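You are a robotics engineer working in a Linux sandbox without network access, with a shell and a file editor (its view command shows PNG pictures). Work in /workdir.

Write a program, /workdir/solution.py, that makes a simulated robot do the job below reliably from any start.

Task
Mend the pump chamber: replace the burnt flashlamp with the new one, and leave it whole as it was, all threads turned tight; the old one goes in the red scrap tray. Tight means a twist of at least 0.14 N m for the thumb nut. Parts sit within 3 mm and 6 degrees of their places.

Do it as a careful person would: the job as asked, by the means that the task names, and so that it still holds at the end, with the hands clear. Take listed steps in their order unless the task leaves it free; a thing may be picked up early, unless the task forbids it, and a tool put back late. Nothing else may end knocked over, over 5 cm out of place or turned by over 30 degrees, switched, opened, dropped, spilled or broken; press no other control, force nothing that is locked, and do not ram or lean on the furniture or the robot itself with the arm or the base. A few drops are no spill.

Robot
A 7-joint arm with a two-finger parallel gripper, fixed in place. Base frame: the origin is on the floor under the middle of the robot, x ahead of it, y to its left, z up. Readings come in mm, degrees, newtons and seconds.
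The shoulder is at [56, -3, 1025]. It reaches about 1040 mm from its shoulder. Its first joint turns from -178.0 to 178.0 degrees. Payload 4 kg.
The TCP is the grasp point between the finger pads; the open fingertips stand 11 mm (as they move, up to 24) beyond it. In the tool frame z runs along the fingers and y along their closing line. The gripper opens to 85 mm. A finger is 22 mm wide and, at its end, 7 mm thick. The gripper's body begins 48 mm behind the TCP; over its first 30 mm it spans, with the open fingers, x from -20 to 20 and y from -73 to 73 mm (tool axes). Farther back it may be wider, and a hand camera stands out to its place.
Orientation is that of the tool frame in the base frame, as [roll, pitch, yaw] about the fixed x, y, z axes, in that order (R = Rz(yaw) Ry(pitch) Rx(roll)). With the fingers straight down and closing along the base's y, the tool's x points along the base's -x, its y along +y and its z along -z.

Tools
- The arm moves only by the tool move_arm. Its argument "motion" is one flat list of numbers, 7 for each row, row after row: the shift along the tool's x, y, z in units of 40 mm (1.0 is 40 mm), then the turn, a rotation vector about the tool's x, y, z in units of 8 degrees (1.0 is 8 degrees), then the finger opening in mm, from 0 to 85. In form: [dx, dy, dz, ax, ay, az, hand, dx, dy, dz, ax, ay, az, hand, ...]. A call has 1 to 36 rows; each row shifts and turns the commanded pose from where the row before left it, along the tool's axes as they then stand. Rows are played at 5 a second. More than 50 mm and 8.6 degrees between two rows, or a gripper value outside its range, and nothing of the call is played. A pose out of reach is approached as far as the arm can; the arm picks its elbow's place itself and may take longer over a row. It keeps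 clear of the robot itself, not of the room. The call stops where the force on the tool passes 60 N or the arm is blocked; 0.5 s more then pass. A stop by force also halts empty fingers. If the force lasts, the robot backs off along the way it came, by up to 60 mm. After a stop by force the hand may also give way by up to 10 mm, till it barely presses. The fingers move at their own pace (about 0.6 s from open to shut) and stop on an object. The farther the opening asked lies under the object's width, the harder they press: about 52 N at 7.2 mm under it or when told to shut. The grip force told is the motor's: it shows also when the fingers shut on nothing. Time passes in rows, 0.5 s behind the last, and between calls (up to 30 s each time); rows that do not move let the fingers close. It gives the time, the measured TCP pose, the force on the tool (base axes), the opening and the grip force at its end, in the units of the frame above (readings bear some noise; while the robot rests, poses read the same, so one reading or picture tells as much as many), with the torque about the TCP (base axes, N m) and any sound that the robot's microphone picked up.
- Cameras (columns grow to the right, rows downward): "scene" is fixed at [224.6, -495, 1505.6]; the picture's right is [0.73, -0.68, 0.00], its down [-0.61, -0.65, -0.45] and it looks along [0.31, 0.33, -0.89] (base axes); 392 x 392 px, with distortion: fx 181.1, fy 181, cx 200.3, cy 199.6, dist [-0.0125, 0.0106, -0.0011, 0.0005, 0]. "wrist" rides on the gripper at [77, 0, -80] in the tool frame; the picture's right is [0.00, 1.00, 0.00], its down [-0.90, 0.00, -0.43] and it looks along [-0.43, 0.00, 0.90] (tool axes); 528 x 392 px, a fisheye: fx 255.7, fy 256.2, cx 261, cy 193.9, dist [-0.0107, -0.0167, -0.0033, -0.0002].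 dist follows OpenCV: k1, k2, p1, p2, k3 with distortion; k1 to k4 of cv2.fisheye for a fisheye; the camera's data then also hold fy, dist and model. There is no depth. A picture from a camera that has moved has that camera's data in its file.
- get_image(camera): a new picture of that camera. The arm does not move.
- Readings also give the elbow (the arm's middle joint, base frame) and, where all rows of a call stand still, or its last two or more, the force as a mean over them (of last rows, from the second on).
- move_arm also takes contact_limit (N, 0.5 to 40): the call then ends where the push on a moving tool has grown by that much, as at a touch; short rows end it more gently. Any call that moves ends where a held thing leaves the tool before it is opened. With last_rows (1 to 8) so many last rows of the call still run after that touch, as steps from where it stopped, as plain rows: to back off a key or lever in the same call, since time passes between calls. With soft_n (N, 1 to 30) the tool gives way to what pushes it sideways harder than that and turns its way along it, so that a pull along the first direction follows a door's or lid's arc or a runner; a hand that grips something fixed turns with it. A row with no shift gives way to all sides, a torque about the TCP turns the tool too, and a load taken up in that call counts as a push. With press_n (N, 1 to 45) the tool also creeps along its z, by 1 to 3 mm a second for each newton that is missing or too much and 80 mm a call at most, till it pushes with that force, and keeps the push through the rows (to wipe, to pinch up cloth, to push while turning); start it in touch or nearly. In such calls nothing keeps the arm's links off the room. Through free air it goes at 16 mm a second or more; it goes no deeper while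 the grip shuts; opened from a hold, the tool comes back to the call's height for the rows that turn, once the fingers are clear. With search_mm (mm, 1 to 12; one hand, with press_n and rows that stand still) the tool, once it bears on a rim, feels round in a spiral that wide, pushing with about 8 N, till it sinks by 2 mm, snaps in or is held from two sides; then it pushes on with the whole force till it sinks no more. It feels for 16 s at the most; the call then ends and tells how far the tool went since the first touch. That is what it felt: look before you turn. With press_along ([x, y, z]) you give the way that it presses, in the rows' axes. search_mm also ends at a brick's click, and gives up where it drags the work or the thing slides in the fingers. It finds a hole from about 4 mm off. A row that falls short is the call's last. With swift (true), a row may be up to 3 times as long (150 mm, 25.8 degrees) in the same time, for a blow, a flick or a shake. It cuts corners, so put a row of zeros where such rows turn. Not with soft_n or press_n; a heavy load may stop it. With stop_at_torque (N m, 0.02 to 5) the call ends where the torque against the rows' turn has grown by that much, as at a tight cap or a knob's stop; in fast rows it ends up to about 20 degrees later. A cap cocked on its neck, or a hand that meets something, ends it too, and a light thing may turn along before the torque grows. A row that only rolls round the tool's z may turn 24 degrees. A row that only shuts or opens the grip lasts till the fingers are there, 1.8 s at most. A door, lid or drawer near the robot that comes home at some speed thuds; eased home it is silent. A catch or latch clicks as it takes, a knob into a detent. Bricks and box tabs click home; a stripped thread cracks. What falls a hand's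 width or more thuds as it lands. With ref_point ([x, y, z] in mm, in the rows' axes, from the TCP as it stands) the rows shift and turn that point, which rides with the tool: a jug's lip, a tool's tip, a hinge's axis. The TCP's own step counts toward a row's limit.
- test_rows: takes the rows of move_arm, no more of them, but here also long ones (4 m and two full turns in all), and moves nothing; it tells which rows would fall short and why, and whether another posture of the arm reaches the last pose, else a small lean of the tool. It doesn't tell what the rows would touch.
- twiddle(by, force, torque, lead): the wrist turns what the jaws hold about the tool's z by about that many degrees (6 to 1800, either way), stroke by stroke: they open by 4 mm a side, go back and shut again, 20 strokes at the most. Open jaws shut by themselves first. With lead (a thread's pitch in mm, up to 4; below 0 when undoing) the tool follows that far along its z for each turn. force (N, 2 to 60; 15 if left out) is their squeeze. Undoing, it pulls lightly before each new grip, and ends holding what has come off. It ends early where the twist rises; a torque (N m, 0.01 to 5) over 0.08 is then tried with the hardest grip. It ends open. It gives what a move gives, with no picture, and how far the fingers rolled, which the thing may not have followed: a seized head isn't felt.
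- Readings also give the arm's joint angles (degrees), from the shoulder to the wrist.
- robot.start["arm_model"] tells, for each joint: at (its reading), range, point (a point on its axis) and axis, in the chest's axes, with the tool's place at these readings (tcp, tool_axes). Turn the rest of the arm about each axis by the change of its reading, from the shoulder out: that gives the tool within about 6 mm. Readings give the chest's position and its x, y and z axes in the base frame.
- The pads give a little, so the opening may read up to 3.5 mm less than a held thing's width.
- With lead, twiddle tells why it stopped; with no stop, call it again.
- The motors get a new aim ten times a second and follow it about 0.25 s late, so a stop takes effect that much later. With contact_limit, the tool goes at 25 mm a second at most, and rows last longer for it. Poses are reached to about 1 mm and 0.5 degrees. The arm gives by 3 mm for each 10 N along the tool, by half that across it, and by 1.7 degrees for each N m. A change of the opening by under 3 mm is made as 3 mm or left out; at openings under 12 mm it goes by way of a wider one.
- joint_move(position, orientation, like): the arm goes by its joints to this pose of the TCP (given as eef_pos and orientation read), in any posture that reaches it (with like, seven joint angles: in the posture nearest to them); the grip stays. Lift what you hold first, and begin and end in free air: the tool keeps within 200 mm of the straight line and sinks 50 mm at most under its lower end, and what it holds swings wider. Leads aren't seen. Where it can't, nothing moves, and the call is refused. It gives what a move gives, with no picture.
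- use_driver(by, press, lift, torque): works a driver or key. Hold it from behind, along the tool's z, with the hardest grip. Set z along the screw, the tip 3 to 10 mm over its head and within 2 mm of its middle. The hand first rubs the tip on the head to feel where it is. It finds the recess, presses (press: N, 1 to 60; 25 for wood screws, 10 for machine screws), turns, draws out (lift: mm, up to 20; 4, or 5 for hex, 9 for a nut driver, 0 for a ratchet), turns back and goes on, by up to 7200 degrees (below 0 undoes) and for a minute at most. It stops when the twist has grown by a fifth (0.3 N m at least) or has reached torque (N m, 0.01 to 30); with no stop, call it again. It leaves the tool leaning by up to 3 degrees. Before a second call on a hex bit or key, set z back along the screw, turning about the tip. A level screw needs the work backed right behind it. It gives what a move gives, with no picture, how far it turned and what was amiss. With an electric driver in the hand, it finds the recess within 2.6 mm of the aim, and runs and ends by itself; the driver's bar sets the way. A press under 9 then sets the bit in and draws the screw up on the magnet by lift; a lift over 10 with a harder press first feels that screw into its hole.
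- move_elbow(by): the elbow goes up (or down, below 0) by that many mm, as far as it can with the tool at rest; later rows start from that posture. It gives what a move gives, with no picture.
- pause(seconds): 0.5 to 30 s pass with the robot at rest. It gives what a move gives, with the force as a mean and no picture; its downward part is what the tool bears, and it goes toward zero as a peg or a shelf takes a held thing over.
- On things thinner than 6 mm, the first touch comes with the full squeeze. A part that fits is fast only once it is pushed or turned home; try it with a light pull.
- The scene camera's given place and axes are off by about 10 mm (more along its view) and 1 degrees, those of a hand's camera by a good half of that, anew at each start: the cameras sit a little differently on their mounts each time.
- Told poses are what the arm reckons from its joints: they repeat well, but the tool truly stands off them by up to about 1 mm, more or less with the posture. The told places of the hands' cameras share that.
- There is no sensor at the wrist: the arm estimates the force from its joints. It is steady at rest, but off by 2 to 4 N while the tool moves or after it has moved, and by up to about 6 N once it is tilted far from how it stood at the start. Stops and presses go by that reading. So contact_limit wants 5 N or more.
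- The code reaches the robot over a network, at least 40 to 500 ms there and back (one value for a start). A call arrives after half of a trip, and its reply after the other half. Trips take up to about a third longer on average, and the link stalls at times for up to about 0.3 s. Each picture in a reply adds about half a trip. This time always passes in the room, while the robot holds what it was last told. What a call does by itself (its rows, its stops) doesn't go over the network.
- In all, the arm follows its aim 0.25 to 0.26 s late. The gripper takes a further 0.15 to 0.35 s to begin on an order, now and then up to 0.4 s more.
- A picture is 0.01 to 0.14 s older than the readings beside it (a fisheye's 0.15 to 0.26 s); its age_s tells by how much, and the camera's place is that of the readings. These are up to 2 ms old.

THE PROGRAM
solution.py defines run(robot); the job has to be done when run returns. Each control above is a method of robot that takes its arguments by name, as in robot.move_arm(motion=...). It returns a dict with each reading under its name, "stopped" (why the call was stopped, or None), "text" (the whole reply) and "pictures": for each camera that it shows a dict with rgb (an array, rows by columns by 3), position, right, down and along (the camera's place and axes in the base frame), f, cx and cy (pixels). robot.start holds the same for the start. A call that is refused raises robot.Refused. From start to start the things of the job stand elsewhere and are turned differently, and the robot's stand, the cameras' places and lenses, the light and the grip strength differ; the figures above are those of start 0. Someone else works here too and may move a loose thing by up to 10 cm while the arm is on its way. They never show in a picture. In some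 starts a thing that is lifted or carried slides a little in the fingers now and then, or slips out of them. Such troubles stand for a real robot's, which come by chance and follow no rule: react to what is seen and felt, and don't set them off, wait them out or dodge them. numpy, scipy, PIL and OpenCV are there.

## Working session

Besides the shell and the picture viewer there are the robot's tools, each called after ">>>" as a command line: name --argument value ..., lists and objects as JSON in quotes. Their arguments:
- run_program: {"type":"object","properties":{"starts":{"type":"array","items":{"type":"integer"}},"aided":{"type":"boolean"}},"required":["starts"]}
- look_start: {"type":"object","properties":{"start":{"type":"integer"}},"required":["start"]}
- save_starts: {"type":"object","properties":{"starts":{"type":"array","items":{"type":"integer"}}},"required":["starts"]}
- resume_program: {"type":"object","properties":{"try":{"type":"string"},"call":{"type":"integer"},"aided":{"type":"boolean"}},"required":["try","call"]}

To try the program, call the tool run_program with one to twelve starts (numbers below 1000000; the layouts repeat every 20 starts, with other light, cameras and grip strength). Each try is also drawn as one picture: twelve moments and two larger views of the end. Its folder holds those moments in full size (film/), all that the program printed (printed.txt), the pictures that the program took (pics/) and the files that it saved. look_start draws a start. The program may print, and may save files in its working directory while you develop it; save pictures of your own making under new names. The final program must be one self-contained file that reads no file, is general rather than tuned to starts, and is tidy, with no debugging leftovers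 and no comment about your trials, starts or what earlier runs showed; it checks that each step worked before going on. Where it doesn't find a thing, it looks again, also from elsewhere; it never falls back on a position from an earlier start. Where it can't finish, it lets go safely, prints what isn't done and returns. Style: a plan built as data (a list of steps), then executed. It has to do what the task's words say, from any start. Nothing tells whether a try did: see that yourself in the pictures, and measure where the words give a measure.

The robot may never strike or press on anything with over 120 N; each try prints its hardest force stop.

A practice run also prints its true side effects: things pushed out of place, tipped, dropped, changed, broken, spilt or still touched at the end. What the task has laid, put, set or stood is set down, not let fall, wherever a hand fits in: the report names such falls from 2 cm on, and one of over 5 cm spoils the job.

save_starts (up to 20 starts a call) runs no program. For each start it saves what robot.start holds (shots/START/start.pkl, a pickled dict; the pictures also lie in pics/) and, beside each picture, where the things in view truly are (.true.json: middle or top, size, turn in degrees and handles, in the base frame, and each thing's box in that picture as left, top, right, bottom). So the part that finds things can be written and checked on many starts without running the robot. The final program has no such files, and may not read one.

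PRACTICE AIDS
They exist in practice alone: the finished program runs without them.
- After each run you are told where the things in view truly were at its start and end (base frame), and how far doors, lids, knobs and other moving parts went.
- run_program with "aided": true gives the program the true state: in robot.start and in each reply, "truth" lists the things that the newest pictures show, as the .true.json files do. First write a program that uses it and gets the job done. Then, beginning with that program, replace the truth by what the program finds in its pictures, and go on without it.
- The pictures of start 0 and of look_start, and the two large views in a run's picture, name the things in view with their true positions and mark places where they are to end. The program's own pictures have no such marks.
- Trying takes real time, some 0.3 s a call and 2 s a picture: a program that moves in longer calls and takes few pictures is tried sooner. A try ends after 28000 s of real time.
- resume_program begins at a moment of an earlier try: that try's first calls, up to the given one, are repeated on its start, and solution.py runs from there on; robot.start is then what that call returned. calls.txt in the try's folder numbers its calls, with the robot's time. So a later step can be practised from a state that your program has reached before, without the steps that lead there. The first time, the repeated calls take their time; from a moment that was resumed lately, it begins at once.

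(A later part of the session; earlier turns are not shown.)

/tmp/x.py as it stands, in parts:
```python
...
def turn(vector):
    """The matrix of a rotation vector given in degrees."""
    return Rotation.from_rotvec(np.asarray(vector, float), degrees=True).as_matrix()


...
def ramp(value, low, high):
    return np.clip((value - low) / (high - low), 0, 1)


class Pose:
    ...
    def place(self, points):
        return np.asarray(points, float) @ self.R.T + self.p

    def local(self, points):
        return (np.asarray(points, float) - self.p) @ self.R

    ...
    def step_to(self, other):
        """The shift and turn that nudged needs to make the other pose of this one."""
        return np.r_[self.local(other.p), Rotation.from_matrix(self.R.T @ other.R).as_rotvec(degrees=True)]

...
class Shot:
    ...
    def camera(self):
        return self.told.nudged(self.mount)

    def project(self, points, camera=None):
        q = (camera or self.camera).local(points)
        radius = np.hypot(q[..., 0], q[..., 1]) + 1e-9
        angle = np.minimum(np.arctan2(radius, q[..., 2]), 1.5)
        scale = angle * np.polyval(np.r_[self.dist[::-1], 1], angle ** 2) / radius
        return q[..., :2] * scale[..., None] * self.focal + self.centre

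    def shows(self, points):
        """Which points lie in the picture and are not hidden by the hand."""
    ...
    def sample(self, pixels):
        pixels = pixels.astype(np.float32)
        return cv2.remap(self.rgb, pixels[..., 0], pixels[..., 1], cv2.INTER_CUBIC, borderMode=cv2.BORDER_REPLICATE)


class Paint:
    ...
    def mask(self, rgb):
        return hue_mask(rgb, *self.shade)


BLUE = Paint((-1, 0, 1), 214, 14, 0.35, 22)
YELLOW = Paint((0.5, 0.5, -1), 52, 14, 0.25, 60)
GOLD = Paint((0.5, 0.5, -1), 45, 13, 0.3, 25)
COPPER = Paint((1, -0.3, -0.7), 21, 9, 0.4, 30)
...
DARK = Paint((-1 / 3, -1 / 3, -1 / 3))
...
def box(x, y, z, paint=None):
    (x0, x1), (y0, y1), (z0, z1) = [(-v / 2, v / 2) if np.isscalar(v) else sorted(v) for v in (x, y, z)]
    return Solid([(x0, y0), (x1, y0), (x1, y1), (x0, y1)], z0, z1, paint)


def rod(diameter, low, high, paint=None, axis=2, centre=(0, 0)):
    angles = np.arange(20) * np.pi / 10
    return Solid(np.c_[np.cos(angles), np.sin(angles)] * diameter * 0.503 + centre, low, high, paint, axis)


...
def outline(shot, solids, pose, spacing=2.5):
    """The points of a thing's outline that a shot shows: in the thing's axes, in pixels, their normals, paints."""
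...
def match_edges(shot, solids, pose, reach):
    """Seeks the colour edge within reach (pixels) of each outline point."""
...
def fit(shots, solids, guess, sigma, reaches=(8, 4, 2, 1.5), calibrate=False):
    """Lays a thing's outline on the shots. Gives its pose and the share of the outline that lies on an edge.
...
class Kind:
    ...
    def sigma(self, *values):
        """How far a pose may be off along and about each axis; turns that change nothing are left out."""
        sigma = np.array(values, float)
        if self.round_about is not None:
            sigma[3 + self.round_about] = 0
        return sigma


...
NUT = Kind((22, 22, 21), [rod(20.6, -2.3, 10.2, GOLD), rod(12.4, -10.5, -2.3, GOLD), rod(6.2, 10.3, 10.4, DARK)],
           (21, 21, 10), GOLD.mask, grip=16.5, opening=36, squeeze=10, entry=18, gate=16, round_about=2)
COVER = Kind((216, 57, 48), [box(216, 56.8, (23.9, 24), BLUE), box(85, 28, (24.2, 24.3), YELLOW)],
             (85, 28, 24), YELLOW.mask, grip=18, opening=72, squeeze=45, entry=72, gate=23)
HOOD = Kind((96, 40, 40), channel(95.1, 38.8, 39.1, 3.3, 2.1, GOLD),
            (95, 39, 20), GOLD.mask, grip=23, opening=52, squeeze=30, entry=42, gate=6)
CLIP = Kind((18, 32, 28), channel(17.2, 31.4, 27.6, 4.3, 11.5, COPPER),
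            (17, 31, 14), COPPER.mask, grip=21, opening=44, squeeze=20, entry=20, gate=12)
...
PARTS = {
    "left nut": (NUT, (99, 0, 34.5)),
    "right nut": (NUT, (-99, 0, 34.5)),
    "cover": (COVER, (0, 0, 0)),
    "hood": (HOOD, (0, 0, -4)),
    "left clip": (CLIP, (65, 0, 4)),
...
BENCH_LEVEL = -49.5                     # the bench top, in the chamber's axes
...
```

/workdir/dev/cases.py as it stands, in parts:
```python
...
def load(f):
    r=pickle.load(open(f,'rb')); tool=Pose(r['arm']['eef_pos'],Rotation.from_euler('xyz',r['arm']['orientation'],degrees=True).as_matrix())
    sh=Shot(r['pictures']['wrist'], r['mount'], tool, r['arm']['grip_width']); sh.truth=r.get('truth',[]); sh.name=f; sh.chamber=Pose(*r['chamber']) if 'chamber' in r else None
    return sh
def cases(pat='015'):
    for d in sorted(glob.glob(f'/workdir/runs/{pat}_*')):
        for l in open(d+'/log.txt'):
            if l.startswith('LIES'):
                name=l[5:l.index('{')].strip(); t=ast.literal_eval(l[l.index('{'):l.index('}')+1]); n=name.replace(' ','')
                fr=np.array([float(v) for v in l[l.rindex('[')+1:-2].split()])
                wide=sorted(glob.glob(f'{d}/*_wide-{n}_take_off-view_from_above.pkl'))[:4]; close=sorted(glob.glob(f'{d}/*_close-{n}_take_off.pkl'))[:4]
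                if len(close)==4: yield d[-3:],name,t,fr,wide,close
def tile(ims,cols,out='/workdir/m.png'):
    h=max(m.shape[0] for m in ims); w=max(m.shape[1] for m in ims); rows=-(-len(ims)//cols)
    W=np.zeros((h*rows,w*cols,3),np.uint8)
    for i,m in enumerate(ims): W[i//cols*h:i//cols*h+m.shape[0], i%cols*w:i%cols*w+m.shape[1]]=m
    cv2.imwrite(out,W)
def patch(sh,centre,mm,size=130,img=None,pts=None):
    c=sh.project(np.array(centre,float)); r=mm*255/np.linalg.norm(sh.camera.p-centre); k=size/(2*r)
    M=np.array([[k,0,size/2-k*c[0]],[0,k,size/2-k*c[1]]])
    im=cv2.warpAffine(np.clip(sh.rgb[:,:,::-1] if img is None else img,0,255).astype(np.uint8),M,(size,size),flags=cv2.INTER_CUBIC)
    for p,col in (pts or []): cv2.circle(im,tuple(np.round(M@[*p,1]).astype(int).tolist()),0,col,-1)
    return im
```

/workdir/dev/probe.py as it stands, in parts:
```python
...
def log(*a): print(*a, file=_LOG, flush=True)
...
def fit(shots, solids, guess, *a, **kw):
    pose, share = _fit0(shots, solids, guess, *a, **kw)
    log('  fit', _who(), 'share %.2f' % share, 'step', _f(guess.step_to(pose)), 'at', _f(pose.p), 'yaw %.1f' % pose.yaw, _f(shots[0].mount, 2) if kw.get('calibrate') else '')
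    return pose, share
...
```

View /workdir/m.png

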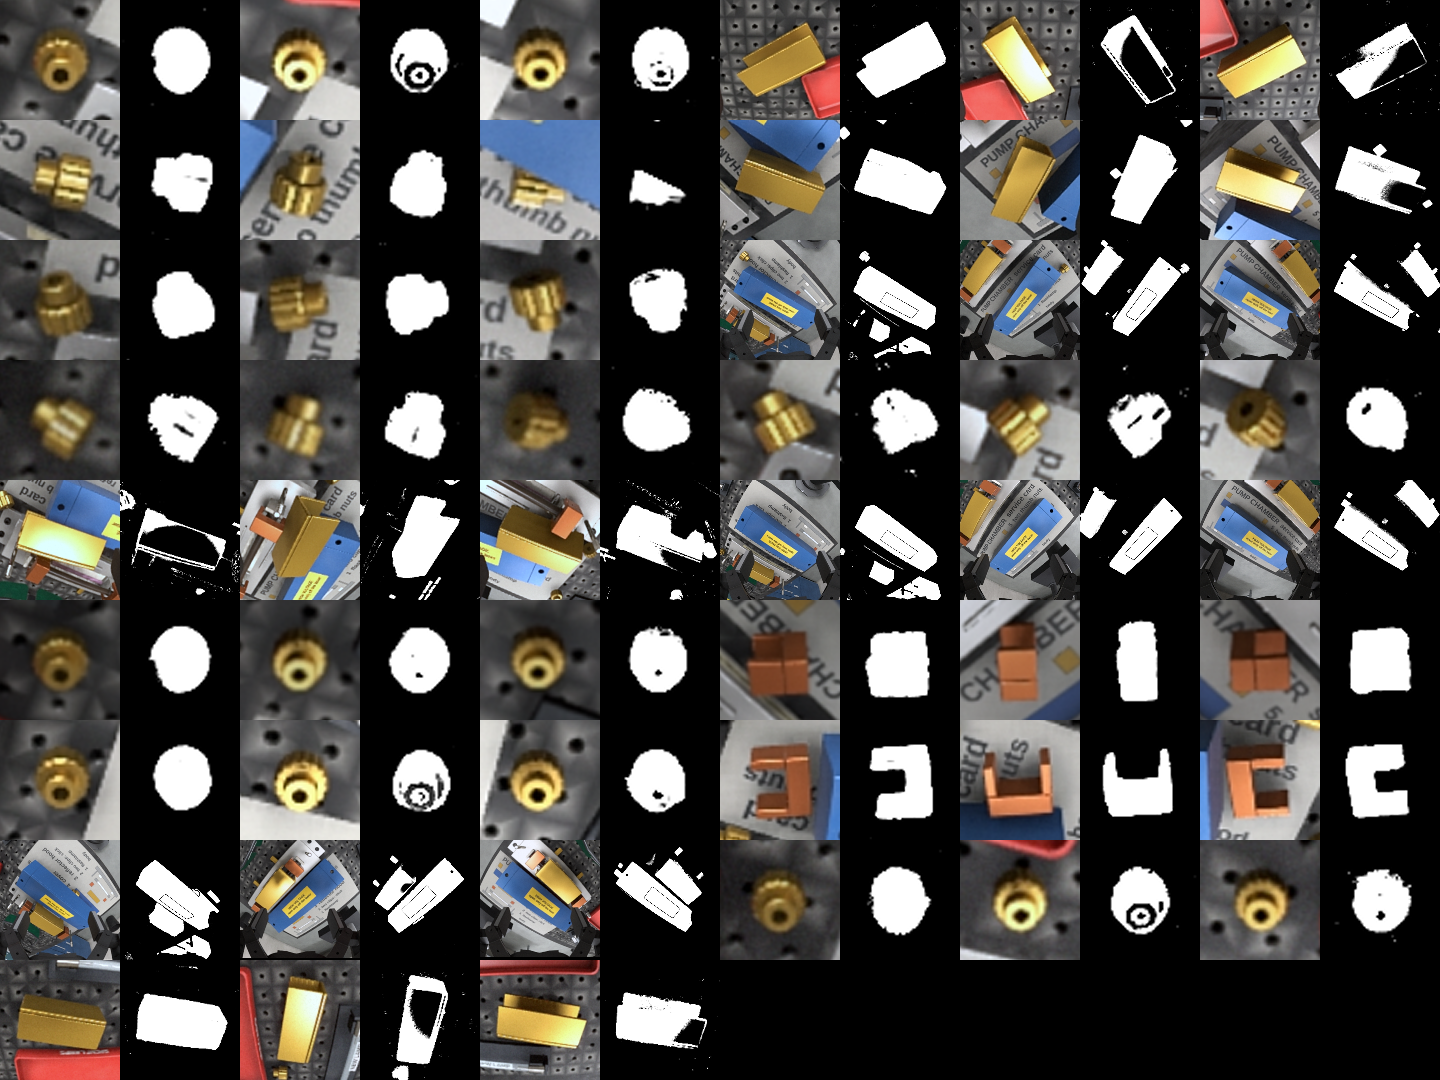

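```bash
cd /workdir/dev; cat > u2.py <<'E'
from cases import *
import time, itertools
from scipy import ndimage

def glare(rgb):
    return ramp(rgb[..., 0], 225, 245) * ramp(rgb[..., 0] - rgb[..., 2], 15, 45) * ramp(rgb[..., 1] - rgb[..., 2], 10, 25)
def gold(rgb): return np.maximum(GOLD.mask(rgb), glare(rgb))
def copper(rgb): return np.maximum(COPPER.mask(rgb), glare(rgb))
def blue(rgb): return np.maximum(BLUE.mask(rgb), YELLOW.mask(rgb))
BODY = {NUT: (NUT.solids + [rod(6.2, -10.7, -10.6, DARK)], gold), HOOD: (HOOD.solids, gold), CLIP: (CLIP.solids, copper),
        COVER: ([box(216, 56.8, 48, BLUE), COVER.solids[1]], blue)}

def lattice(low, high, cell):
    return np.stack(np.meshgrid(*[np.arange(a, b + cell / 2, cell) for a, b in zip(low, high)], indexing="ij"), -1)

def depth(solids, points):
    return np.max([(solid.offsets - points @ solid.normals.T).min(-1) for solid in solids], 0)

def propose(shots, solids, colour, low, high, cell):
    rng = np.random.default_rng(0)
    points = lattice(low, high, cell)
    flat = points.reshape(len(points), -1, 3)
    views = np.sort([np.where(shot.shows(flat), colour(shot.sample(shot.project(flat))), np.nan) for shot in shots], 0)
    hull = np.nan_to_num(views[:2].mean(0)).reshape(points.shape[:3])
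    corners = np.vstack([solid.points for solid in solids])
    cloud = rng.uniform(corners.min(0) - 6, corners.max(0) + 6, (20000, 3))
    inward = depth(solids, cloud)
    probes = np.vstack([cloud[(inward > 0.5) & (inward < 6)][:120], cloud[inward < -2][:120]])
    signs = np.repeat([1, -1], 120) / 120
    def score(positions, turns):
        at = (probes @ turns.as_matrix().transpose(0, 2, 1) + positions[:, None] - low) / cell
        return ndimage.map_coordinates(hull, at.transpose(2, 0, 1), order=1) @ signs
    odds = ndimage.uniform_filter(hull, int(np.ptp(corners, axis=0).min() / cell)).clip(0).ravel() ** 3 + 1e-12
    positions = points.reshape(-1, 3)[rng.choice(len(odds), 300, p=odds / odds.sum())]
    turns = Rotation.random(300, random_state=1)
    best = score(positions, turns)
    for spread in np.geomspace(1, 0.05, 90):
        moved = positions + rng.normal(0, 0.15 * spread * np.ptp(corners), positions.shape) * rng.random((300,1))
        turned = Rotation.from_rotvec(rng.normal(0, 0.7 * spread, positions.shape) * rng.random((300,1))) * turns
        new = score(moved, turned)
        better = new > best
        positions[better], turns[better], best[better] = moved[better], turned[better], new[better]
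    return [(Pose(positions[i], turns[i].as_matrix()), best[i]) for i in np.argsort(-best)]

def evidence(shots, solids, pose):
    total = 0
    for shot in shots:
        match = match_edges(shot, solids, pose, 1.5)
        if match:
            points, pixels, normals, weights = match
            on = (weights > 0.2) & (np.abs(((shot.project(pose.place(points)) - pixels) * normals).sum(1)) < 1.0)
            total += on.sum() - 0.5 * (~on).sum()
    return total

def laid_flat(pose, size, level):
    axis = np.abs(pose.R[2]).argmax(); up = pose.R[:, axis] * np.sign(pose.R[2, axis])
    v = np.cross(up, [0, 0, 1]); R = turn(v / (np.linalg.norm(v) + 1e-9) * np.degrees(np.arccos(min(up[2], 1)))) @ pose.R
    return Pose([*pose.p[:2], level + size[axis] / 2], R)

QUARTERS = Rotation.create_group("O").as_matrix()
def locate(shots, kind, centre, bench, verbose=False):
    solids, colour = BODY[kind]; size = np.array(kind.size)
    span = np.linalg.norm(size) / 2 + 25
    props = propose(shots, solids, colour, np.array([centre[0] - span, centre[1] - span, bench]), [centre[0] + span, centre[1] + span, centre[2] + span], max(2, span / 35))
    def same(a, b):
        if kind is NUT: return a.R[:, 2] @ b.R[:, 2] > 0.95 and np.linalg.norm(a.p - b.p) < 8
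        return (np.abs((a.R * b.R).sum(0))[:2] > 0.97).all() and a.R[:, 2] @ b.R[:, 2] > 0 and np.linalg.norm(a.p - b.p) < 8
    guesses = []
    best = props[0][0]
    cands = [p for p, s in props if s > 0.8 * props[0][1]] 
    for g in cands:
        if len(guesses) < 6 and not any(same(g, o) for o in guesses): guesses.append(g)
    for q in QUARTERS:
        g = Pose(best.p, best.R @ q)
        if np.abs(np.abs(q) @ size - size).max() < 12 and not any(same(g, o) for o in guesses): guesses.append(g)
    res = []
    for g in guesses:
        p, sh = fit(shots, solids, g, kind.sigma(4, 4, 4, 10, 10, 10))
        low = p.place(np.vstack([s.points for s in solids]))[:, 2].min() - bench
        res.append((evidence(shots, solids, p) * (0.9 if low > -2.5 else 0.3), sh, p, 'loose'))
        f = laid_flat(p, size, bench + 0.2)
        if np.linalg.norm(p.step_to(f)[3:]) < 20 and abs(f.p[2] - p.p[2]) < 10:
            up = np.abs(f.R[2]).round()
            p, sh = fit(shots, solids, f, kind.sigma(*(4 - 3.5 * up), *(8 * up)), (4, 2, 1.5))
            res.append((evidence(shots, solids, p), sh, p, 'flat'))
    res.sort(key=lambda r: -r[0])
    other = next((r for r in res if not same(r[2], res[0][2])), None)
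    return res[0], other, props[0][1], len(guesses)

if __name__ == '__main__':
    ims = []; rng = np.random.default_rng(1)
    for s, name, t, fr, wide, close in cases():
        if 'lamp' in name or (len(sys.argv) > 1 and sys.argv[1] not in name): continue
        kind = PARTS[name][0]; shots = [load(f) for f in close]; bench = shots[0].chamber.p[2] + BENCH_LEVEL
        t0 = time.time(); (ev, sh, p, how), other, sc, n = locate(shots, kind, t['centre'] + rng.normal(0, 5, 3), bench)
        tilt = np.degrees(np.arccos(np.clip(p.R[2, 2], -1, 1)))
        print(s, '%-10s' % name, 'hull %.2f' % sc, 'n', n, how, 'share %.2f' % sh, 'ev %.0f / %.0f' % (ev, other[0] if other else 0), 'err', (p.p - t['centre']).round(0), 'tilt %.0f true %d' % (tilt, t['tilt']), '%.0fs' % (time.time() - t0), '<<<<' if abs(tilt - t['tilt']) > 8 or np.linalg.norm(p.p - t['centre']) > 4 else '', flush=True)
E
(python u2.py nut > /tmp/a.txt 2>&1 &  (python u2.py clip; python u2.py hood; python u2.py cover) > /tmp/b.txt 2>&1; wait); cat /tmp/a.txt /tmp/b.txt
```

```text
100 right nut  hull 0.95 n 11 flat share 0.91 ev 182 / 84 err [0. 0. 2.] tilt 180 true 180 4s 
100 left nut   hull 0.94 n 11 flat share 0.86 ev 175 / 9 err [-0. -0.  1.] tilt 180 true 180 4s 
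101 right nut  hull 0.82 n 10 flat share 0.76 ev 134 / 33 err [-0.  0.  0.] tilt 90 true 90 4s 
101 left nut   hull 0.96 n 10 loose share 0.75 ev 117 / 34 err [-0. -0.  0.] tilt 91 true 90 4s 
103 right nut  hull 0.98 n 10 loose share 0.86 ev 132 / 33 err [-0.  0.  1.] tilt 95 true 94 3s 
104 right nut  hull 0.92 n 10 flat share 0.65 ev 83 / 8 err [-1. -1.  2.] tilt 90 true 90 4s 
104 left nut   hull 0.97 n 11 loose share 0.85 ev 148 / 46 err [ 0. -0.  2.] tilt 96 true 90 4s 
105 right nut  hull 0.98 n 10 flat share 0.84 ev 148 / 18 err [1. 1. 2.] tilt 90 true 90 4s 
105 left nut   hull 0.94 n 11 loose share 0.72 ev 122 / 35 err [0. 0. 2.] tilt 67 true 63 3s 
106 right nut  hull 0.94 n 11 loose share 0.89 ev 144 / 45 err [-1. -0.  0.] tilt 64 true 62 4s 
106 left nut   hull 0.83 n 10 loose share 0.87 ev 161 / 74 err [-1. -0.  1.] tilt 176 true 176 4s 
107 right nut  hull 0.00 n 6 loose share 0.00 ev 0 / 0 err [ 28. -23.   4.] tilt 69 true 90 2s <<<<
107 left nut   hull 0.93 n 10 flat share 0.85 ev 168 / 108 err [ 0. -1.  2.] tilt 180 true 180 4s 
108 right nut  hull 0.94 n 11 flat share 0.86 ev 178 / 85 err [-0.  0.  1.] tilt 180 true 180 4s 
108 left nut   hull 0.97 n 11 flat share 0.93 ev 194 / 86 err [0. 1. 1.] tilt 180 true 180 3s 
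109 right nut  hull 0.96 n 11 flat share 0.81 ev 132 / 34 err [-0.  1.  0.] tilt 90 true 90 4s 
109 left nut   hull 0.96 n 11 flat share 0.95 ev 198 / 85 err [-1.  1.  1.] tilt 180 true 180 3s 
111 right nut  hull 0.98 n 10 loose share 0.86 ev 139 / 36 err [ 0. -1.  1.] tilt 91 true 90 3s 
111 left nut   hull 0.96 n 11 flat share 0.79 ev 140 / 63 err [-23.  16.   1.] tilt 90 true 90 3s <<<<
113 right nut  hull 0.94 n 11 flat share 0.89 ev 180 / 82 err [ 0. -0.  2.] tilt 180 true 180 3s 
113 left nut   hull 0.96 n 11 flat share 0.69 ev 104 / 45 err [0. 0. 2.] tilt 90 true 90 3s 
100 left clip  hull 0.79 n 11 flat share 0.76 ev 228 / 116 err [0. 0. 1.] tilt 0 true 0 3s 
100 right clip hull 0.93 n 11 flat share 0.93 ev 328 / 181 err [-0. -1.  1.] tilt 90 true 90 4s 
101 left clip  hull 0.83 n 10 flat share 0.90 ev 240 / 230 err [-1.  0.  1.] tilt 90 true 90 3s 
101 right clip hull 0.76 n 9 flat share 0.85 ev 225 / 212 err [0. 0. 1.] tilt 90 true 90 3s 
105 left clip  hull 0.66 n 11 flat share 0.74 ev 197 / 90 err [-0.  1.  2.] tilt 90 true 90 3s 
108 left clip  hull 0.84 n 10 flat share 0.95 ev 294 / 264 err [1. 1. 0.] tilt 90 true 90 3s 
108 right clip hull 0.94 n 11 flat share 0.96 ev 322 / 182 err [-0.  0.  0.] tilt 90 true 90 3s 
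109 left clip  hull 0.57 n 11 flat share 0.74 ev 236 / 158 err [0. 1. 1.] tilt 90 true 90 3s 
111 left clip  hull 0.87 n 11 flat share 0.86 ev 282 / 200 err [-0. -1.  2.] tilt 180 true 180 3s 
113 left clip  hull 0.87 n 11 flat share 0.81 ev 258 / 94 err [0. 0. 2.] tilt 90 true 90 4s 
113 right clip hull 0.79 n 10 flat share 0.94 ev 234 / 202 err [ 0. -0.  2.] tilt 90 true 90 3s 
100 hood       hull 0.36 n 9 flat share 0.03 ev 26 / -51 err [ 12. -20.   1.] tilt 180 true 90 4s <<<<
101 hood       hull 0.38 n 9 loose share 0.11 ev -40 / -58 err [ 4. -0.  6.] tilt 72 true 90 4s <<<<
104 hood       hull 0.39 n 9 flat share 0.01 ev 146 / -28 err [ 3. 13.  2.] tilt 90 true 90 4s <<<<
106 hood       hull 0.24 n 9 loose share 0.05 ev -41 / -51 err [-3. 23.  0.] tilt 154 true 68 4s <<<<
107 hood       hull 0.43 n 9 loose share 0.09 ev -92 / -93 err [-32.  10.  26.] tilt 71 true 90 4s <<<<
108 hood       hull 0.35 n 9 flat share 0.78 ev 413 / 228 err [ 0. -1.  0.] tilt 90 true 90 5s 
109 hood       hull 0.48 n 8 loose share 0.04 ev -69 / -111 err [-44.   9.  -2.] tilt 153 true 125 4s <<<<
111 hood       hull 0.38 n 9 flat share 0.86 ev 594 / 573 err [ 1. -0.  1.] tilt 90 true 90 4s 
113 hood       hull 0.39 n 9 flat share 0.91 ev 646 / 592 err [1. 0. 2.] tilt 90 true 90 4s 
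100 cover      hull 0.51 n 9 flat share 0.83 ev 984 / 637 err [ 0. -0.  0.] tilt 0 true 0 4s 
101 cover      hull 0.63 n 5 flat share 0.85 ev 1009 / 664 err [-0. -0.  0.] tilt 0 true 0 3s 
104 cover      hull 0.59 n 8 flat share 0.80 ev 957 / 601 err [ 0. -0.  1.] tilt 0 true 0 3s 
105 cover      hull 0.56 n 9 flat share 0.80 ev 894 / 548 err [1. 1. 1.] tilt 0 true 0 4s 
106 cover      hull 0.47 n 9 flat share 0.68 ev 684 / 125 err [ 0. -0.  0.] tilt 0 true 0 4s 
107 cover      hull 0.56 n 9 flat share 0.79 ev 924 / 608 err [ 1. -0.  0.] tilt 0 true 0 4s 
108 cover      hull 0.58 n 8 flat share 0.81 ev 716 / 536 err [ 0.  0. -0.] tilt 180 true 180 4s 
109 cover      hull 0.56 n 9 flat share 0.49 ev 829 / 468 err [-0.  0.  0.] tilt 0 true 0 4s 
111 cover      hull 0.50 n 7 loose share 0.76 ev 851 / 629 err [-0. -1.  1.] tilt 24 true 24 4s 
113 cover      hull 0.52 n 9 flat share 0.65 ev 522 / 70 err [1. 0. 1.] tilt 180 true 0 4s <<<<
```

```bash
cd /workdir/dev; cat > u3.py <<'E'
from cases import *
import time, itertools
from scipy import ndimage
from u2 import gold, copper, blue, BODY, lattice, evidence, laid_flat, QUARTERS

def propose(shots, size, colour, low, high, cell, chains=200):
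    rng = np.random.default_rng(0)
    points = lattice(low, high, cell)
    flat = points.reshape(len(points), -1, 3)
    views = np.sort([np.where(shot.shows(flat), colour(shot.sample(shot.project(flat))), np.nan) for shot in shots], 0)
    hull = np.nan_to_num(views[:2].mean(0)).reshape(points.shape[:3])
    cloud = rng.uniform(-1, 1, (20000, 3)) * (size / 2 + 7)
    beyond = (np.abs(cloud) - size / 2).max(1)
    probes = np.vstack([cloud[(beyond < -1) & (beyond > -6)][:120], cloud[beyond > 1][:120]])
    signs = np.repeat([1, -1], 120) / 120
    def score(state):
        at = (probes @ Rotation.from_rotvec(-state[:, 3:]).as_matrix() + state[:, None, :3] - low) / cell
        return ndimage.map_coordinates(hull, at.transpose(2, 0, 1), order=1) @ signs
    odds = ndimage.uniform_filter(hull, int(size.min() / cell)).clip(0).ravel() ** 3 + 1e-12
    state = np.c_[rng.choice(points.reshape(-1, 3), chains, p=odds / odds.sum()), rng.normal(0, 1.2, (chains, 3))]
    best = score(state)
    for spread in np.geomspace(1, 0.1, 120):
        moved = state + rng.normal(0, spread, state.shape) * rng.random((chains, 1)) * np.repeat([0.15 * size.max(), 0.7], 3)
        new = score(moved)
        better = new > best
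        state[better], best[better] = moved[better], new[better]
    return [(Pose(state[i,:3], turn(np.degrees(state[i,3:]))), best[i]) for i in np.argsort(-best)]

def same(kind, a, b):
    return np.linalg.norm(a.p - b.p) < 8 and a.R[:, 2] @ b.R[:, 2] > 0.95 and (kind is NUT or abs(a.R[:, 0] @ b.R[:, 0]) > 0.97)

def locate(shots, kind, centre, bench, verbose=False):
    solids, colour = BODY[kind]; size = np.array(kind.size)
    span = np.linalg.norm(size) / 2 + 25
    props = propose(shots, size, colour, np.array([centre[0] - span, centre[1] - span, bench]), [centre[0] + span, centre[1] + span, centre[2] + span], max(2, span / 35))
    res = []; tried = []
    def test(g):
        if any(same(kind, g, o) for o in tried): return
        tried.append(g)
        p, sh = fit(shots, solids, g, kind.sigma(4, 4, 4, 10, 10, 10))
        low = p.place(np.vstack([s.points for s in solids]))[:, 2].min() - bench
        res.append((evidence(shots, solids, p) * (0.9 if low > -2.5 else 0.3), sh, p, 'loose'))
        f = laid_flat(p, size, bench + 0.2)
        if np.linalg.norm(p.step_to(f)[3:]) < 20 and abs(f.p[2] - p.p[2]) < 10:
            up = np.abs(f.R[2]).round()
            p, sh = fit(shots, solids, f, kind.sigma(*(4 - 3.5 * up), *(8 * up)), (4, 2, 1.5))
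            res.append((evidence(shots, solids, p), sh, p, 'flat'))
    for g, s in props[:40]:
        if len(tried) < 8: test(g)
    best = max(res, key=lambda r: r[0])[2]
    for q in QUARTERS:
        if np.abs(np.abs(q) @ size - size).max() < 15: test(Pose(best.p, best.R @ q))
    res.sort(key=lambda r: -r[0])
    other = next((r for r in res if not same(kind, r[2], res[0][2])), None)
    return res[0], other, props[0][1], len(tried)

if __name__ == '__main__':
    ims = []; rng = np.random.default_rng(1)
    for s, name, t, fr, wide, close in cases():
        if 'lamp' in name or (len(sys.argv) > 1 and sys.argv[1] not in name): continue
        kind = PARTS[name][0]; shots = [load(f) for f in close]; bench = shots[0].chamber.p[2] + BENCH_LEVEL
        t0 = time.time(); (ev, sh, p, how), other, sc, n = locate(shots, kind, t['centre'] + rng.normal(0, 5, 3), bench)
        tl = lambda p: np.degrees(np.arccos(np.clip(p.R[2, 2], -1, 1))); tilt = tl(p)
        print(s, '%-10s' % name, 'hull %.2f' % sc, 'n', n, how, 'share %.2f' % sh, 'ev %.0f / %.0f (%.0f)' % (ev, other[0], tl(other[2])), 'err', (p.p - t['centre']).round(0), 'tilt %.0f true %d' % (tilt, t['tilt']), '%.0fs' % (time.time() - t0), '<<<<' if abs(tilt - t['tilt']) > 8 or np.linalg.norm(p.p - t['centre']) > 4 else '', flush=True)
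        for shot in shots:
            o = outline(shot, BODY[kind][0], p, 1.2)
            ims.append(patch(shot, t['centre'], 0.6 * np.linalg.norm(kind.size), 150, pts=[(q, (0, 255, 0)) for m in o for q in m[1]]))
    tile(ims, 8, '/workdir/m_%s.png' % sys.argv[1])
E
((python u3.py nut; python u3.py cover) > /tmp/a.txt 2>&1 &  (python u3.py clip; python u3.py hood) > /tmp/b.txt 2>&1; wait); grep -E "<<<<|cover" /tmp/a.txt; cat /tmp/b.txt
```

```text
100 right nut  hull 0.83 n 12 loose share 0.45 ev 26 / 19 (92) err [ 2.  1. -0.] tilt 66 true 180 4s <<<<
104 left nut   hull 0.80 n 9 loose share 0.56 ev 64 / 42 (104) err [ 0. -1.  2.] tilt 75 true 90 2s <<<<
107 right nut  hull 0.00 n 13 loose share 0.00 ev 0 / 0 (120) err [ 28. -23.   4.] tilt 56 true 90 2s <<<<
108 right nut  hull 0.76 n 12 loose share 0.52 ev 42 / 11 (54) err [1. 0. 3.] tilt 141 true 180 3s <<<<
111 left nut   hull 0.80 n 13 loose share 0.82 ev 131 / 36 (96) err [-23.  16.   1.] tilt 93 true 90 2s <<<<
100 cover      hull 0.58 n 10 flat share 0.83 ev 985 / 636 (180) err [ 0. -0.  0.] tilt 0 true 0 4s 
101 cover      hull 0.55 n 10 flat share 0.85 ev 1009 / 664 (180) err [-0. -0.  0.] tilt 0 true 0 4s 
104 cover      hull 0.54 n 11 flat share 0.80 ev 957 / 601 (180) err [ 0. -0.  1.] tilt 0 true 0 4s 
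105 cover      hull 0.57 n 11 flat share 0.80 ev 897 / 554 (180) err [1. 1. 1.] tilt 0 true 0 4s 
106 cover      hull 0.51 n 12 flat share 0.68 ev 684 / 486 (180) err [ 0. -0.  0.] tilt 0 true 0 3s 
107 cover      hull 0.60 n 10 flat share 0.80 ev 923 / 608 (180) err [ 1. -0.  0.] tilt 0 true 0 3s 
108 cover      hull 0.62 n 11 flat share 0.81 ev 716 / 536 (0) err [ 0.  0. -0.] tilt 180 true 180 3s 
109 cover      hull 0.49 n 12 flat share 0.50 ev 829 / 486 (180) err [-0.  0.  0.] tilt 0 true 0 3s 
111 cover      hull 0.51 n 12 loose share 0.95 ev 955 / 625 (156) err [ 0. -1.  1.] tilt 23 true 24 3s 
113 cover      hull 0.54 n 11 flat share 0.74 ev 822 / 524 (180) err [1. 0. 1.] tilt 0 true 0 4s 
100 left clip  hull 0.78 n 18 flat share 0.76 ev 228 / 116 (180) err [0. 0. 1.] tilt 0 true 0 4s 
100 right clip hull 0.71 n 15 flat share 0.93 ev 328 / 182 (90) err [-0. -1.  1.] tilt 90 true 90 3s 
101 left clip  hull 0.91 n 12 flat share 0.89 ev 240 / 230 (90) err [-1.  0.  1.] tilt 90 true 90 2s 
101 right clip hull 0.83 n 12 flat share 0.85 ev 225 / 212 (90) err [0. 0. 1.] tilt 90 true 90 2s 
105 left clip  hull 0.49 n 19 flat share 0.74 ev 197 / 90 (92) err [-0.  1.  2.] tilt 90 true 90 3s 
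108 left clip  hull 0.94 n 12 flat share 0.95 ev 294 / 264 (90) err [1. 1. 0.] tilt 90 true 90 2s 
108 right clip hull 0.77 n 15 flat share 0.96 ev 322 / 181 (90) err [-0.  0.  0.] tilt 90 true 90 3s 
109 left clip  hull 0.43 n 19 flat share 0.74 ev 236 / 158 (90) err [0. 1. 1.] tilt 90 true 90 3s 
111 left clip  hull 0.87 n 15 flat share 0.86 ev 282 / 200 (0) err [-0. -1.  2.] tilt 180 true 180 3s 
113 left clip  hull 0.73 n 18 flat share 0.81 ev 258 / 84 (90) err [0. 0. 2.] tilt 90 true 90 3s 
113 right clip hull 0.89 n 12 flat share 0.94 ev 234 / 202 (90) err [ 0. -0.  2.] tilt 90 true 90 2s 
100 hood       hull 0.62 n 8 flat share 0.76 ev 426 / 348 (90) err [-1.  0.  1.] tilt 90 true 90 3s 
101 hood       hull 0.76 n 9 flat share 0.90 ev 578 / 550 (90) err [-0.  0.  1.] tilt 90 true 90 4s 
104 hood       hull 0.62 n 8 flat share 0.75 ev 421 / 388 (90) err [-0. -0.  2.] tilt 90 true 90 3s 
106 hood       hull 0.24 n 11 loose share 0.49 ev 252 / 230 (66) err [-0. -0.  1.] tilt 20 true 68 4s <<<<
107 hood       hull 0.69 n 9 flat share 0.74 ev 411 / 386 (92) err [1. 0. 1.] tilt 90 true 90 5s 
108 hood       hull 0.66 n 8 flat share 0.68 ev 449 / 425 (0) err [ 0. -1.  0.] tilt 90 true 90 4s 
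109 hood       hull 0.52 n 10 loose share 0.86 ev 373 / 362 (55) err [-1.  0.  1.] tilt 125 true 125 4s 
111 hood       hull 0.77 n 8 flat share 0.86 ev 594 / 576 (90) err [ 1. -0.  1.] tilt 90 true 90 4s 
113 hood       hull 0.69 n 8 flat share 0.91 ev 644 / 590 (90) err [1. 0. 2.] tilt 90 true 90 4s 
```

```bash
cd /workdir/dev; cat > u4.py <<'E'
from cases import *
import time, itertools
from scipy import ndimage
from scipy.spatial import ConvexHull
from u2 import gold, copper, blue, BODY, lattice, evidence, laid_flat, QUARTERS
from u3 import same

def propose(shots, solids, colour, low, high, cell, chains=200):
    rng = np.random.default_rng(0)
    points = lattice(low, high, cell)
    flat = points.reshape(len(points), -1, 3)
    views = np.sort([np.where(shot.shows(flat), colour(shot.sample(shot.project(flat))), np.nan) for shot in shots], 0)
    hull = np.nan_to_num(views[:2].mean(0)).reshape(points.shape[:3])
    skin = ConvexHull(np.vstack([solid.points for solid in solids]))
    size = skin.max_bound - skin.min_bound
    cloud = rng.uniform(skin.min_bound - 6, skin.max_bound + 6, (5000, 3))
    beyond = (np.c_[cloud, np.ones(len(cloud))] @ skin.equations.T).max(1)
    probes = np.vstack([cloud[(beyond < -1) & (beyond > -6)][:120], cloud[beyond > 1.5][:120]])
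    signs = np.repeat([1, -1], 120) / 120
    def score(state):
        at = (probes @ Rotation.from_rotvec(-state[:, 3:]).as_matrix() + state[:, None, :3] - low) / cell
        return ndimage.map_coordinates(hull, at.transpose(2, 0, 1), order=1) @ signs
    odds = ndimage.uniform_filter(hull, int(size.min() / cell)).clip(0).ravel() ** 3 + 1e-12
    state = np.c_[rng.choice(points.reshape(-1, 3), chains, p=odds / odds.sum()), rng.normal(0, 1.2, (chains, 3))]
    best = score(state)
    for spread in np.geomspace(1, 0.1, 120):
        moved = state + rng.normal(0, spread, state.shape) * rng.random((chains, 1)) * np.repeat([0.15 * size.max(), 0.7], 3)
        new = score(moved)
        better = new > best
        state[better], best[better] = moved[better], new[better]
    return [(Pose(state[i,:3], turn(np.degrees(state[i,3:]))), best[i]) for i in np.argsort(-best)]

def shading(shots, solids, pose):
    corners = np.vstack([solid.points for solid in solids])
    cloud = np.random.default_rng(0).uniform(corners.min(0), corners.max(0), (4000, 3))
    total = left = 1e-9
    for shot in shots:
        eye = pose.local(shot.camera.p)
        entry = np.array([solid.entry(eye, cloud) for solid in solids])
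        ok = np.isfinite(entry.min(0)) & shot.shows(pose.place(cloud))
        if ok.sum() < 20: continue
        which = entry.argmin(0)[ok]; hit = eye + entry.min(0)[ok, None] * (cloud[ok] - eye)
        face = np.choose(which, [(hit @ s.normals.T - s.offsets).argmax(1) for s in solids])
        label = which * 30 + face
        level = np.log(shot.sample(shot.project(pose.place(hit))[None])[0].sum(1).clip(10))
        mean = np.bincount(label, level) / np.bincount(label).clip(1)
        left += np.abs(level - mean[label]).mean(); total += np.abs(level - level.mean()).mean()
    return 1 - left / total

def locate(shots, kind, centre, bench, verbose=False):
    solids, colour = BODY[kind]; size = np.array(kind.size)
    span = np.linalg.norm(size) / 2 + 25
    props = propose(shots, solids, colour, np.array([centre[0] - span, centre[1] - span, bench]), [centre[0] + span, centre[1] + span, centre[2] + span], max(2, span / 35))
    res = []; tried = []
    def test(g):
        if any(same(kind, g, o) for o in tried): return
        tried.append(g)
        p, sh = fit(shots, solids, g, kind.sigma(4, 4, 4, 10, 10, 10))
        low = p.place(np.vstack([s.points for s in solids]))[:, 2].min() - bench
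        res.append((evidence(shots, solids, p) * (0.9 if low > -2.5 else 0.3), sh, p, 'loose'))
        f = laid_flat(p, size, bench + 0.2)
        if np.linalg.norm(p.step_to(f)[3:]) < 20 and abs(f.p[2] - p.p[2]) < 10:
            up = np.abs(f.R[2]).round()
            p, sh = fit(shots, solids, f, kind.sigma(*(4 - 3.5 * up), *(8 * up)), (4, 2, 1.5))
            res.append((evidence(shots, solids, p), sh, p, 'flat'))
    for g, s in props[:60]:
        if len(tried) < 8: test(g)
    best = max(res, key=lambda r: r[0])[2]
    for q in QUARTERS:
        if np.abs(np.abs(q) @ size - size).max() < 15: test(Pose(best.p, best.R @ q))
    res.sort(key=lambda r: -r[0])
    out = []
    for r in res:
        if not any(same(kind, r[2], o[2]) for o in out): out.append(r)
    return [r + (shading(shots, solids, r[2]),) for r in out[:4]]

if __name__ == '__main__':
    ims = []; rng = np.random.default_rng(1)
    for s, name, t, fr, wide, close in cases():
        if 'lamp' in name or (len(sys.argv) > 1 and sys.argv[1] not in name): continue
        kind = PARTS[name][0]; shots = [load(f) for f in close]; bench = shots[0].chamber.p[2] + BENCH_LEVEL
        res = locate(shots, kind, t['centre'] + rng.normal(0, 5, 3), bench)
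        tl = lambda p: np.degrees(np.arccos(np.clip(p.R[2, 2], -1, 1)))
        p = max(res, key=lambda r: r[0] * (0.3 + r[4]))[2]
        print(s, '%-10s' % name, 'true %3d' % t['tilt'], ' | '.join('%3.0f: %.0f %.2f' % (tl(r[2]), r[0], r[4]) for r in res), '<<<<' if abs(tl(p) - t['tilt']) > 8 or np.linalg.norm(p.p - t['centre']) > 4 else '', flush=True)
        for shot in shots:
            o = outline(shot, BODY[kind][0], p, 1.2)
            ims.append(patch(shot, t['centre'], 0.6 * np.linalg.norm(kind.size), 150, pts=[(q, (0, 255, 0)) for m in o for q in m[1]]))
    tile(ims, 8, '/workdir/m_%s.png' % sys.argv[1])
E
((python u4.py nut; python u4.py cover) > /tmp/a.txt 2>&1 &  (python u4.py clip; python u4.py hood) > /tmp/b.txt 2>&1; wait); cat /tmp/a.txt /tmp/b.txt
```

```text
100 right nut  true 180 180: 187 0.48 |   0: 83 0.19 | 102: 24 0.19 |  90: 18 0.22 
100 left nut   true 180 180: 176 0.45 |   0: 84 0.19 |  20: 9 0.18 |  90: 6 0.17 
101 right nut  true  90  90: 136 0.49 | 166: 32 0.17 |  29: 31 0.19 | 173: 31 0.21 
101 left nut   true  90  91: 120 0.58 | 165: 27 0.28 |  49: 25 0.23 |  63: 21 0.23 
103 right nut  true  94  95: 135 0.49 |  66: 39 0.27 | 163: 33 0.19 | 169: 24 0.25 
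104 right nut  true  90  90: 83 0.56 | 159: 25 0.25 |  46: 18 0.21 | 122: 16 0.32 
104 left nut   true  90  90: 147 0.57 | 147: 54 0.23 |  98: 54 0.36 |  57: 39 0.22 
105 right nut  true  90  90: 149 0.55 | 172: 19 0.34 |  99: 19 0.35 |  83: 13 0.36 
105 left nut   true  63  67: 121 0.63 |  36: 26 0.23 | 180: 17 0.33 | 127: 7 0.41 
106 right nut  true  62  64: 145 0.57 | 167: 29 0.36 |  75: 16 0.30 |  53: 15 0.26 
106 left nut   true 176  61: 34 0.23 |  90: 26 0.19 | 109: 13 0.23 |  84: 9 0.25 <<<<
107 right nut  true  90  91: 0 0.00 |  11: 0 0.00 |  73: 0 0.00 |  79: 0 0.00 <<<<
107 left nut   true 180 180: 168 0.43 |   0: 100 0.23 |  85: 13 0.23 |  90: 7 0.23 
108 right nut  true 180 180: 180 0.38 |   0: 90 0.16 |  53: 18 0.18 |  59: 17 0.21 
108 left nut   true 180 180: 199 0.38 |   0: 86 0.15 | 136: 4 0.24 |  53: 4 0.21 
109 right nut  true  90  93: 129 0.54 | 180: 36 0.30 | 162: 27 0.30 |  90: 25 0.29 
109 left nut   true 180 180: 200 0.47 |   0: 83 0.19 |  62: 32 0.17 | 137: 8 0.25 
111 right nut  true  90  90: 144 0.53 | 128: 26 0.27 | 165: 23 0.37 | 150: 20 0.29 
111 left nut   true  90 158: 38 0.25 | 116: 22 0.31 |  24: 16 0.24 | 168: 15 0.28 <<<<
113 right nut  true 180 180: 183 0.42 |   0: 80 0.17 |  60: 40 0.20 |  47: 6 0.24 
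113 left nut   true  90  91: 91 0.57 | 115: 26 0.34 |  48: 21 0.19 | 154: 17 0.18 
100 cover      true   0   0: 982 0.56 | 180: 637 0.39 |  97: 58 0.19 |  83: 53 0.18 
101 cover      true   0   0: 1009 0.58 | 180: 662 0.38 | 180: 287 0.33 | 180: 234 0.27 
104 cover      true   0   0: 957 0.49 | 180: 601 0.32 |  96: 136 0.05 |  84: 128 0.04 
105 cover      true   0   0: 892 0.58 | 180: 548 0.35 |  97: 86 0.11 |  83: 81 0.10 
106 cover      true   0   0: 692 0.52 | 180: 484 0.34 |   0: 104 0.33 |  99: 48 0.26 
107 cover      true   0   0: 924 0.44 | 180: 610 0.24 | 180: 188 0.20 |  96: 138 0.01 
108 cover      true 180 180: 716 0.06 |   0: 536 0.07 | 180: 346 0.07 |   0: 118 0.07 
109 cover      true   0   0: 829 0.61 | 180: 488 0.43 |   0: 332 0.40 | 180: 182 0.32 
111 cover      true  24  23: 954 0.28 | 156: 622 0.01 | 107: 224 0.03 |  73: 184 0.03 
113 cover      true   0   0: 828 0.54 | 180: 524 0.34 |  98: 69 0.14 |  82: 63 0.10 
100 left clip  true   0   0: 228 0.63 | 180: 116 0.34 |  90: 94 0.64 |  90: 85 0.63 
100 right clip true  90  90: 328 0.75 |  90: 182 0.25 | 180: 82 0.18 |   0: 43 0.28 
101 left clip  true  90  90: 240 0.69 |  90: 230 0.73 |  11: 111 0.49 | 179: 76 0.42 
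101 right clip true  90  90: 225 0.70 |  90: 212 0.65 |   1: 97 0.50 |  90: 44 0.30 
105 left clip  true  90  90: 197 0.66 |  90: 86 0.19 |   7: 12 0.13 |  89: 1 0.11 
108 left clip  true  90  90: 294 0.64 |  90: 264 0.57 |  12: 104 0.31 | 179: 85 0.33 
108 right clip true  90  90: 324 0.71 |  90: 181 0.24 | 175: 77 0.21 |  90: 53 0.21 
109 left clip  true  90  90: 236 0.60 |  90: 158 0.19 |   0: 17 0.15 |  15: 12 0.12 
111 left clip  true 180 180: 282 0.47 |   0: 200 0.20 |  87: 135 0.20 |  84: 123 0.20 
113 left clip  true  90  90: 257 0.70 |  90: 87 0.26 | 173: 33 0.18 |  90: 24 0.29 
113 right clip true  90  90: 234 0.62 |  90: 202 0.55 |  12: 46 0.32 |  90: 36 0.31 
100 hood       true  90  90: 424 0.59 |  90: 348 0.60 |   0: 317 0.62 | 180: 299 0.55 
101 hood       true  90  90: 578 0.53 |  90: 550 0.52 |   0: 523 0.53 | 180: 423 0.40 
104 hood       true  90  90: 421 0.61 |  90: 388 0.59 |   0: 340 0.63 | 180: 268 0.58 
106 hood       true  68 116: -45 0.04 |  46: -52 0.03 |  64: -59 0.02 |  55: -61 0.09 <<<<
107 hood       true  90  90: 410 0.47 |  92: 387 0.52 |   0: 382 0.49 | 180: 273 0.44 
108 hood       true  90  90: 450 0.36 |   0: 426 0.28 |  90: 416 0.33 | 180: 276 0.19 
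109 hood       true 125 125: 374 0.58 |  55: 362 0.47 |  36: 298 0.51 | 144: 216 0.39 
111 hood       true  90  90: 594 0.48 |  90: 573 0.37 |   0: 516 0.42 | 180: 504 0.33 
113 hood       true  90  90: 644 0.41 |  90: 595 0.41 |   0: 556 0.37 | 180: 420 0.30 
```

```bash
cd /workdir/dev; cat > u5.py <<'E'
from cases import *
import time
from u2 import BODY
import u4
for s, name, t, fr, wide, close in cases():
    if 'lamp' in name or sys.argv[1] not in name: continue
    kind = PARTS[name][0]; shots = [load(f) for f in wide]; bench = shots[0].chamber.p[2] + BENCH_LEVEL
    solids, colour = BODY[kind]; r = 140 + kind.size[0] / 2; t0 = time.time()
    props = u4.propose(shots, solids, colour, np.array([fr[0] - r, fr[1] - r, bench]), [fr[0] + r, fr[1] + r, bench + 130], max(4, kind.size[0] / 36))
    out = []
    for p, sc in props:
        if all(np.linalg.norm(p.p - o.p) > max(20, kind.size[0] / 2) for o, _ in out): out.append((p, sc))
    near = lambda p: min(((np.linalg.norm(p.p - u['centre']), u['name'].split()[-1]) for sh in shots for u in sh.truth if 'centre' in u))
    print(s, '%-10s' % name, 'moved %3.0f' % np.linalg.norm((fr - t['centre'])[:2]), ' | '.join('%.2f %s' % (sc, 'TRUE %.0f' % np.linalg.norm(p.p - t['centre']) if np.linalg.norm(p.p - t['centre']) < 15 else '%.0f %s' % near(p)) for p, sc in out[:4]), '%.0fs' % (time.time() - t0), flush=True)
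E
((python u5.py nut; python u5.py cover) > /tmp/a.txt 2>&1 &  (python u5.py clip; python u5.py hood) > /tmp/b.txt 2>&1; wait); cat /tmp/a.txt /tmp/b.txt
```

```text
100 right nut  moved  43 0.89 TRUE 2 | 0.66 42 cover | 0.65 28 cover | 0.61 13 cover 2s
100 left nut   moved  40 0.89 TRUE 1 | 0.89 1 nut | 0.67 31 cover | 0.65 40 cover 2s
101 right nut  moved 110 0.91 TRUE 1 | 0.65 20 nut | 0.62 57 cover | 0.36 75 cover 2s
101 left nut   moved  89 0.89 4 nut | 0.89 TRUE 1 | 0.79 48 cover | 0.72 19 nut 2s
103 right nut  moved  43 0.91 TRUE 1 | 0.73 57 cover | 0.61 74 cover | 0.29 96 cover 2s
104 right nut  moved 122 0.87 TRUE 7 | 0.79 50 cover | 0.47 68 cover 2s
104 left nut   moved  95 0.86 7 nut | 0.86 TRUE 1 | 0.70 59 cover | 0.49 26 nut 2s
105 right nut  moved   4 0.91 TRUE 1 | 0.74 32 cover | 0.68 46 cover | 0.67 15 cover 2s
105 left nut   moved   6 0.90 TRUE 2 | 0.87 3 nut | 0.67 64 cover | 0.56 19 nut 2s
106 right nut  moved  39 0.72 TRUE 3 | 0.51 22 nut | 0.31 157 cover | 0.30 148 cover 2s
106 left nut   moved  54 0.87 TRUE 1 | 0.80 3 nut | 0.45 21 nut | 0.35 30 cover 2s
107 right nut  moved 398 0.74 58 cover | 0.57 74 cover | 0.36 91 cover 2s
107 left nut   moved  81 0.91 TRUE 3 | 0.82 44 cover | 0.60 61 cover | 0.50 76 cover 2s
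108 right nut  moved 132 0.87 TRUE 2 | 0.73 23 cover | 0.66 41 cover | 0.58 12 cover 2s
108 left nut   moved  49 0.89 TRUE 1 | 0.88 2 nut | 0.71 23 cover | 0.63 32 cover 2s
109 right nut  moved  44 0.87 TRUE 2 | 0.75 21 cover | 0.72 34 cover | 0.65 50 cover 2s
109 left nut   moved  50 0.87 0 nut | 0.86 TRUE 2 | 0.84 38 cover | 0.72 53 cover 2s
111 right nut  moved 186 0.69 35 cover | 0.66 24 cover | 0.53 53 cover | 0.50 54 cover 2s
111 left nut   moved  20 0.77 2 nut | 0.75 TRUE 1 | 0.68 55 nut | 0.63 28 nut 2s
113 right nut  moved  46 0.92 TRUE 2 | 0.67 60 cover | 0.45 82 cover | 0.37 98 cover 2s
113 left nut   moved  59 0.90 1 nut | 0.89 TRUE 4 | 0.72 42 cover | 0.60 59 cover 2s
100 cover      moved   6 0.42 27 cover | 0.42 49 flashlamp | 0.37 87 nut | 0.35 117 clip 2s
101 cover      moved  12 0.52 TRUE 11 | 0.40 41 flashlamp | 0.34 122 cover | 0.34 153 clip 2s
104 cover      moved   7 0.49 17 cover | 0.38 41 flashlamp | 0.37 182 clip | 0.33 104 cover 2s
105 cover      moved   8 0.47 TRUE 13 | 0.38 43 flashlamp | 0.34 147 clip | 0.29 119 cover 2s
106 cover      moved  15 0.39 48 flashlamp | 0.34 95 cover | 0.33 214 clip | 0.33 122 clip 2s
107 cover      moved   1 0.46 TRUE 10 | 0.39 33 hood | 0.32 182 clip | 0.32 115 cover 2s
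108 cover      moved 106 0.50 TRUE 4 | 0.42 159 glasses | 0.32 115 cover | 0.31 252 glasses 2s
109 cover      moved   3 0.51 TRUE 10 | 0.36 26 hood | 0.31 140 clip | 0.31 102 cover 2s
111 cover      moved  30 0.41 24 cover | 0.35 198 clip | 0.34 65 clip | 0.31 114 clip 2s
113 cover      moved  14 0.44 TRUE 1 | 0.36 37 hood | 0.34 134 clip | 0.31 117 clip 2s
100 left clip  moved   9 0.87 TRUE 3 | 0.76 9 clip | 0.64 28 clip | 0.64 18 clip 2s
100 right clip moved  58 0.63 TRUE 10 | 0.54 40 cover | 0.50 43 cover | 0.42 38 cover 2s
101 left clip  moved  33 0.87 TRUE 0 | 0.80 7 clip | 0.66 23 clip | 0.59 27 clip 2s
101 right clip moved  48 0.88 TRUE 2 | 0.79 1 clip | 0.72 24 clip | 0.71 22 clip 2s
105 left clip  moved  45 0.83 9 clip | 0.69 12 clip | 0.56 TRUE 8 | 0.36 37 clip 2s
108 left clip  moved  20 0.87 TRUE 2 | 0.78 5 clip | 0.77 20 clip | 0.64 24 clip 2s
108 right clip moved  81 0.51 TRUE 7 | 0.35 100 cover | 0.22 26 clip | 0.19 88 cover 2s
109 left clip  moved  33 0.75 TRUE 9 | 0.74 6 clip | 0.62 18 clip | 0.61 24 clip 2s
111 left clip  moved 149 0.78 TRUE 12 | 0.77 11 clip | 0.71 10 clip | 0.54 33 clip 1s
113 left clip  moved  33 0.77 9 clip | 0.76 TRUE 9 | 0.64 12 clip | 0.49 36 clip 2s
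113 right clip moved 133 0.85 TRUE 1 | 0.74 8 clip | 0.72 20 clip | 0.31 28 clip 2s
100 hood       moved  34 0.70 TRUE 1 | 0.25 50 hood | 0.23 49 card | 0.10 109 card 3s
101 hood       moved  68 0.48 31 hood | 0.35 25 cover | 0.28 67 cover | 0.27 31 hood 3s
104 hood       moved  36 0.67 TRUE 5 | 0.31 61 hood | 0.18 37 cover | 0.11 27 nut 3s
106 hood       moved  20 0.30 31 hood | 0.15 24 hood | 0.15 16 nut | 0.14 10 nut 3s
107 hood       moved  21 0.62 35 hood | 0.49 16 hood | 0.32 25 cover | 0.19 69 hood 3s
108 hood       moved  75 0.54 38 hood | 0.35 15 hood | 0.13 21 nut | 0.11 88 card 3s
109 hood       moved  28 0.53 16 hood | 0.37 40 hood | 0.34 18 cover | 0.26 48 hood 3s
111 hood       moved  54 0.45 36 hood | 0.31 31 cover | 0.20 38 cover | 0.18 26 hood 3s
113 hood       moved  24 0.60 TRUE 5 | 0.15 37 nut | 0.09 29 nut 3s
```

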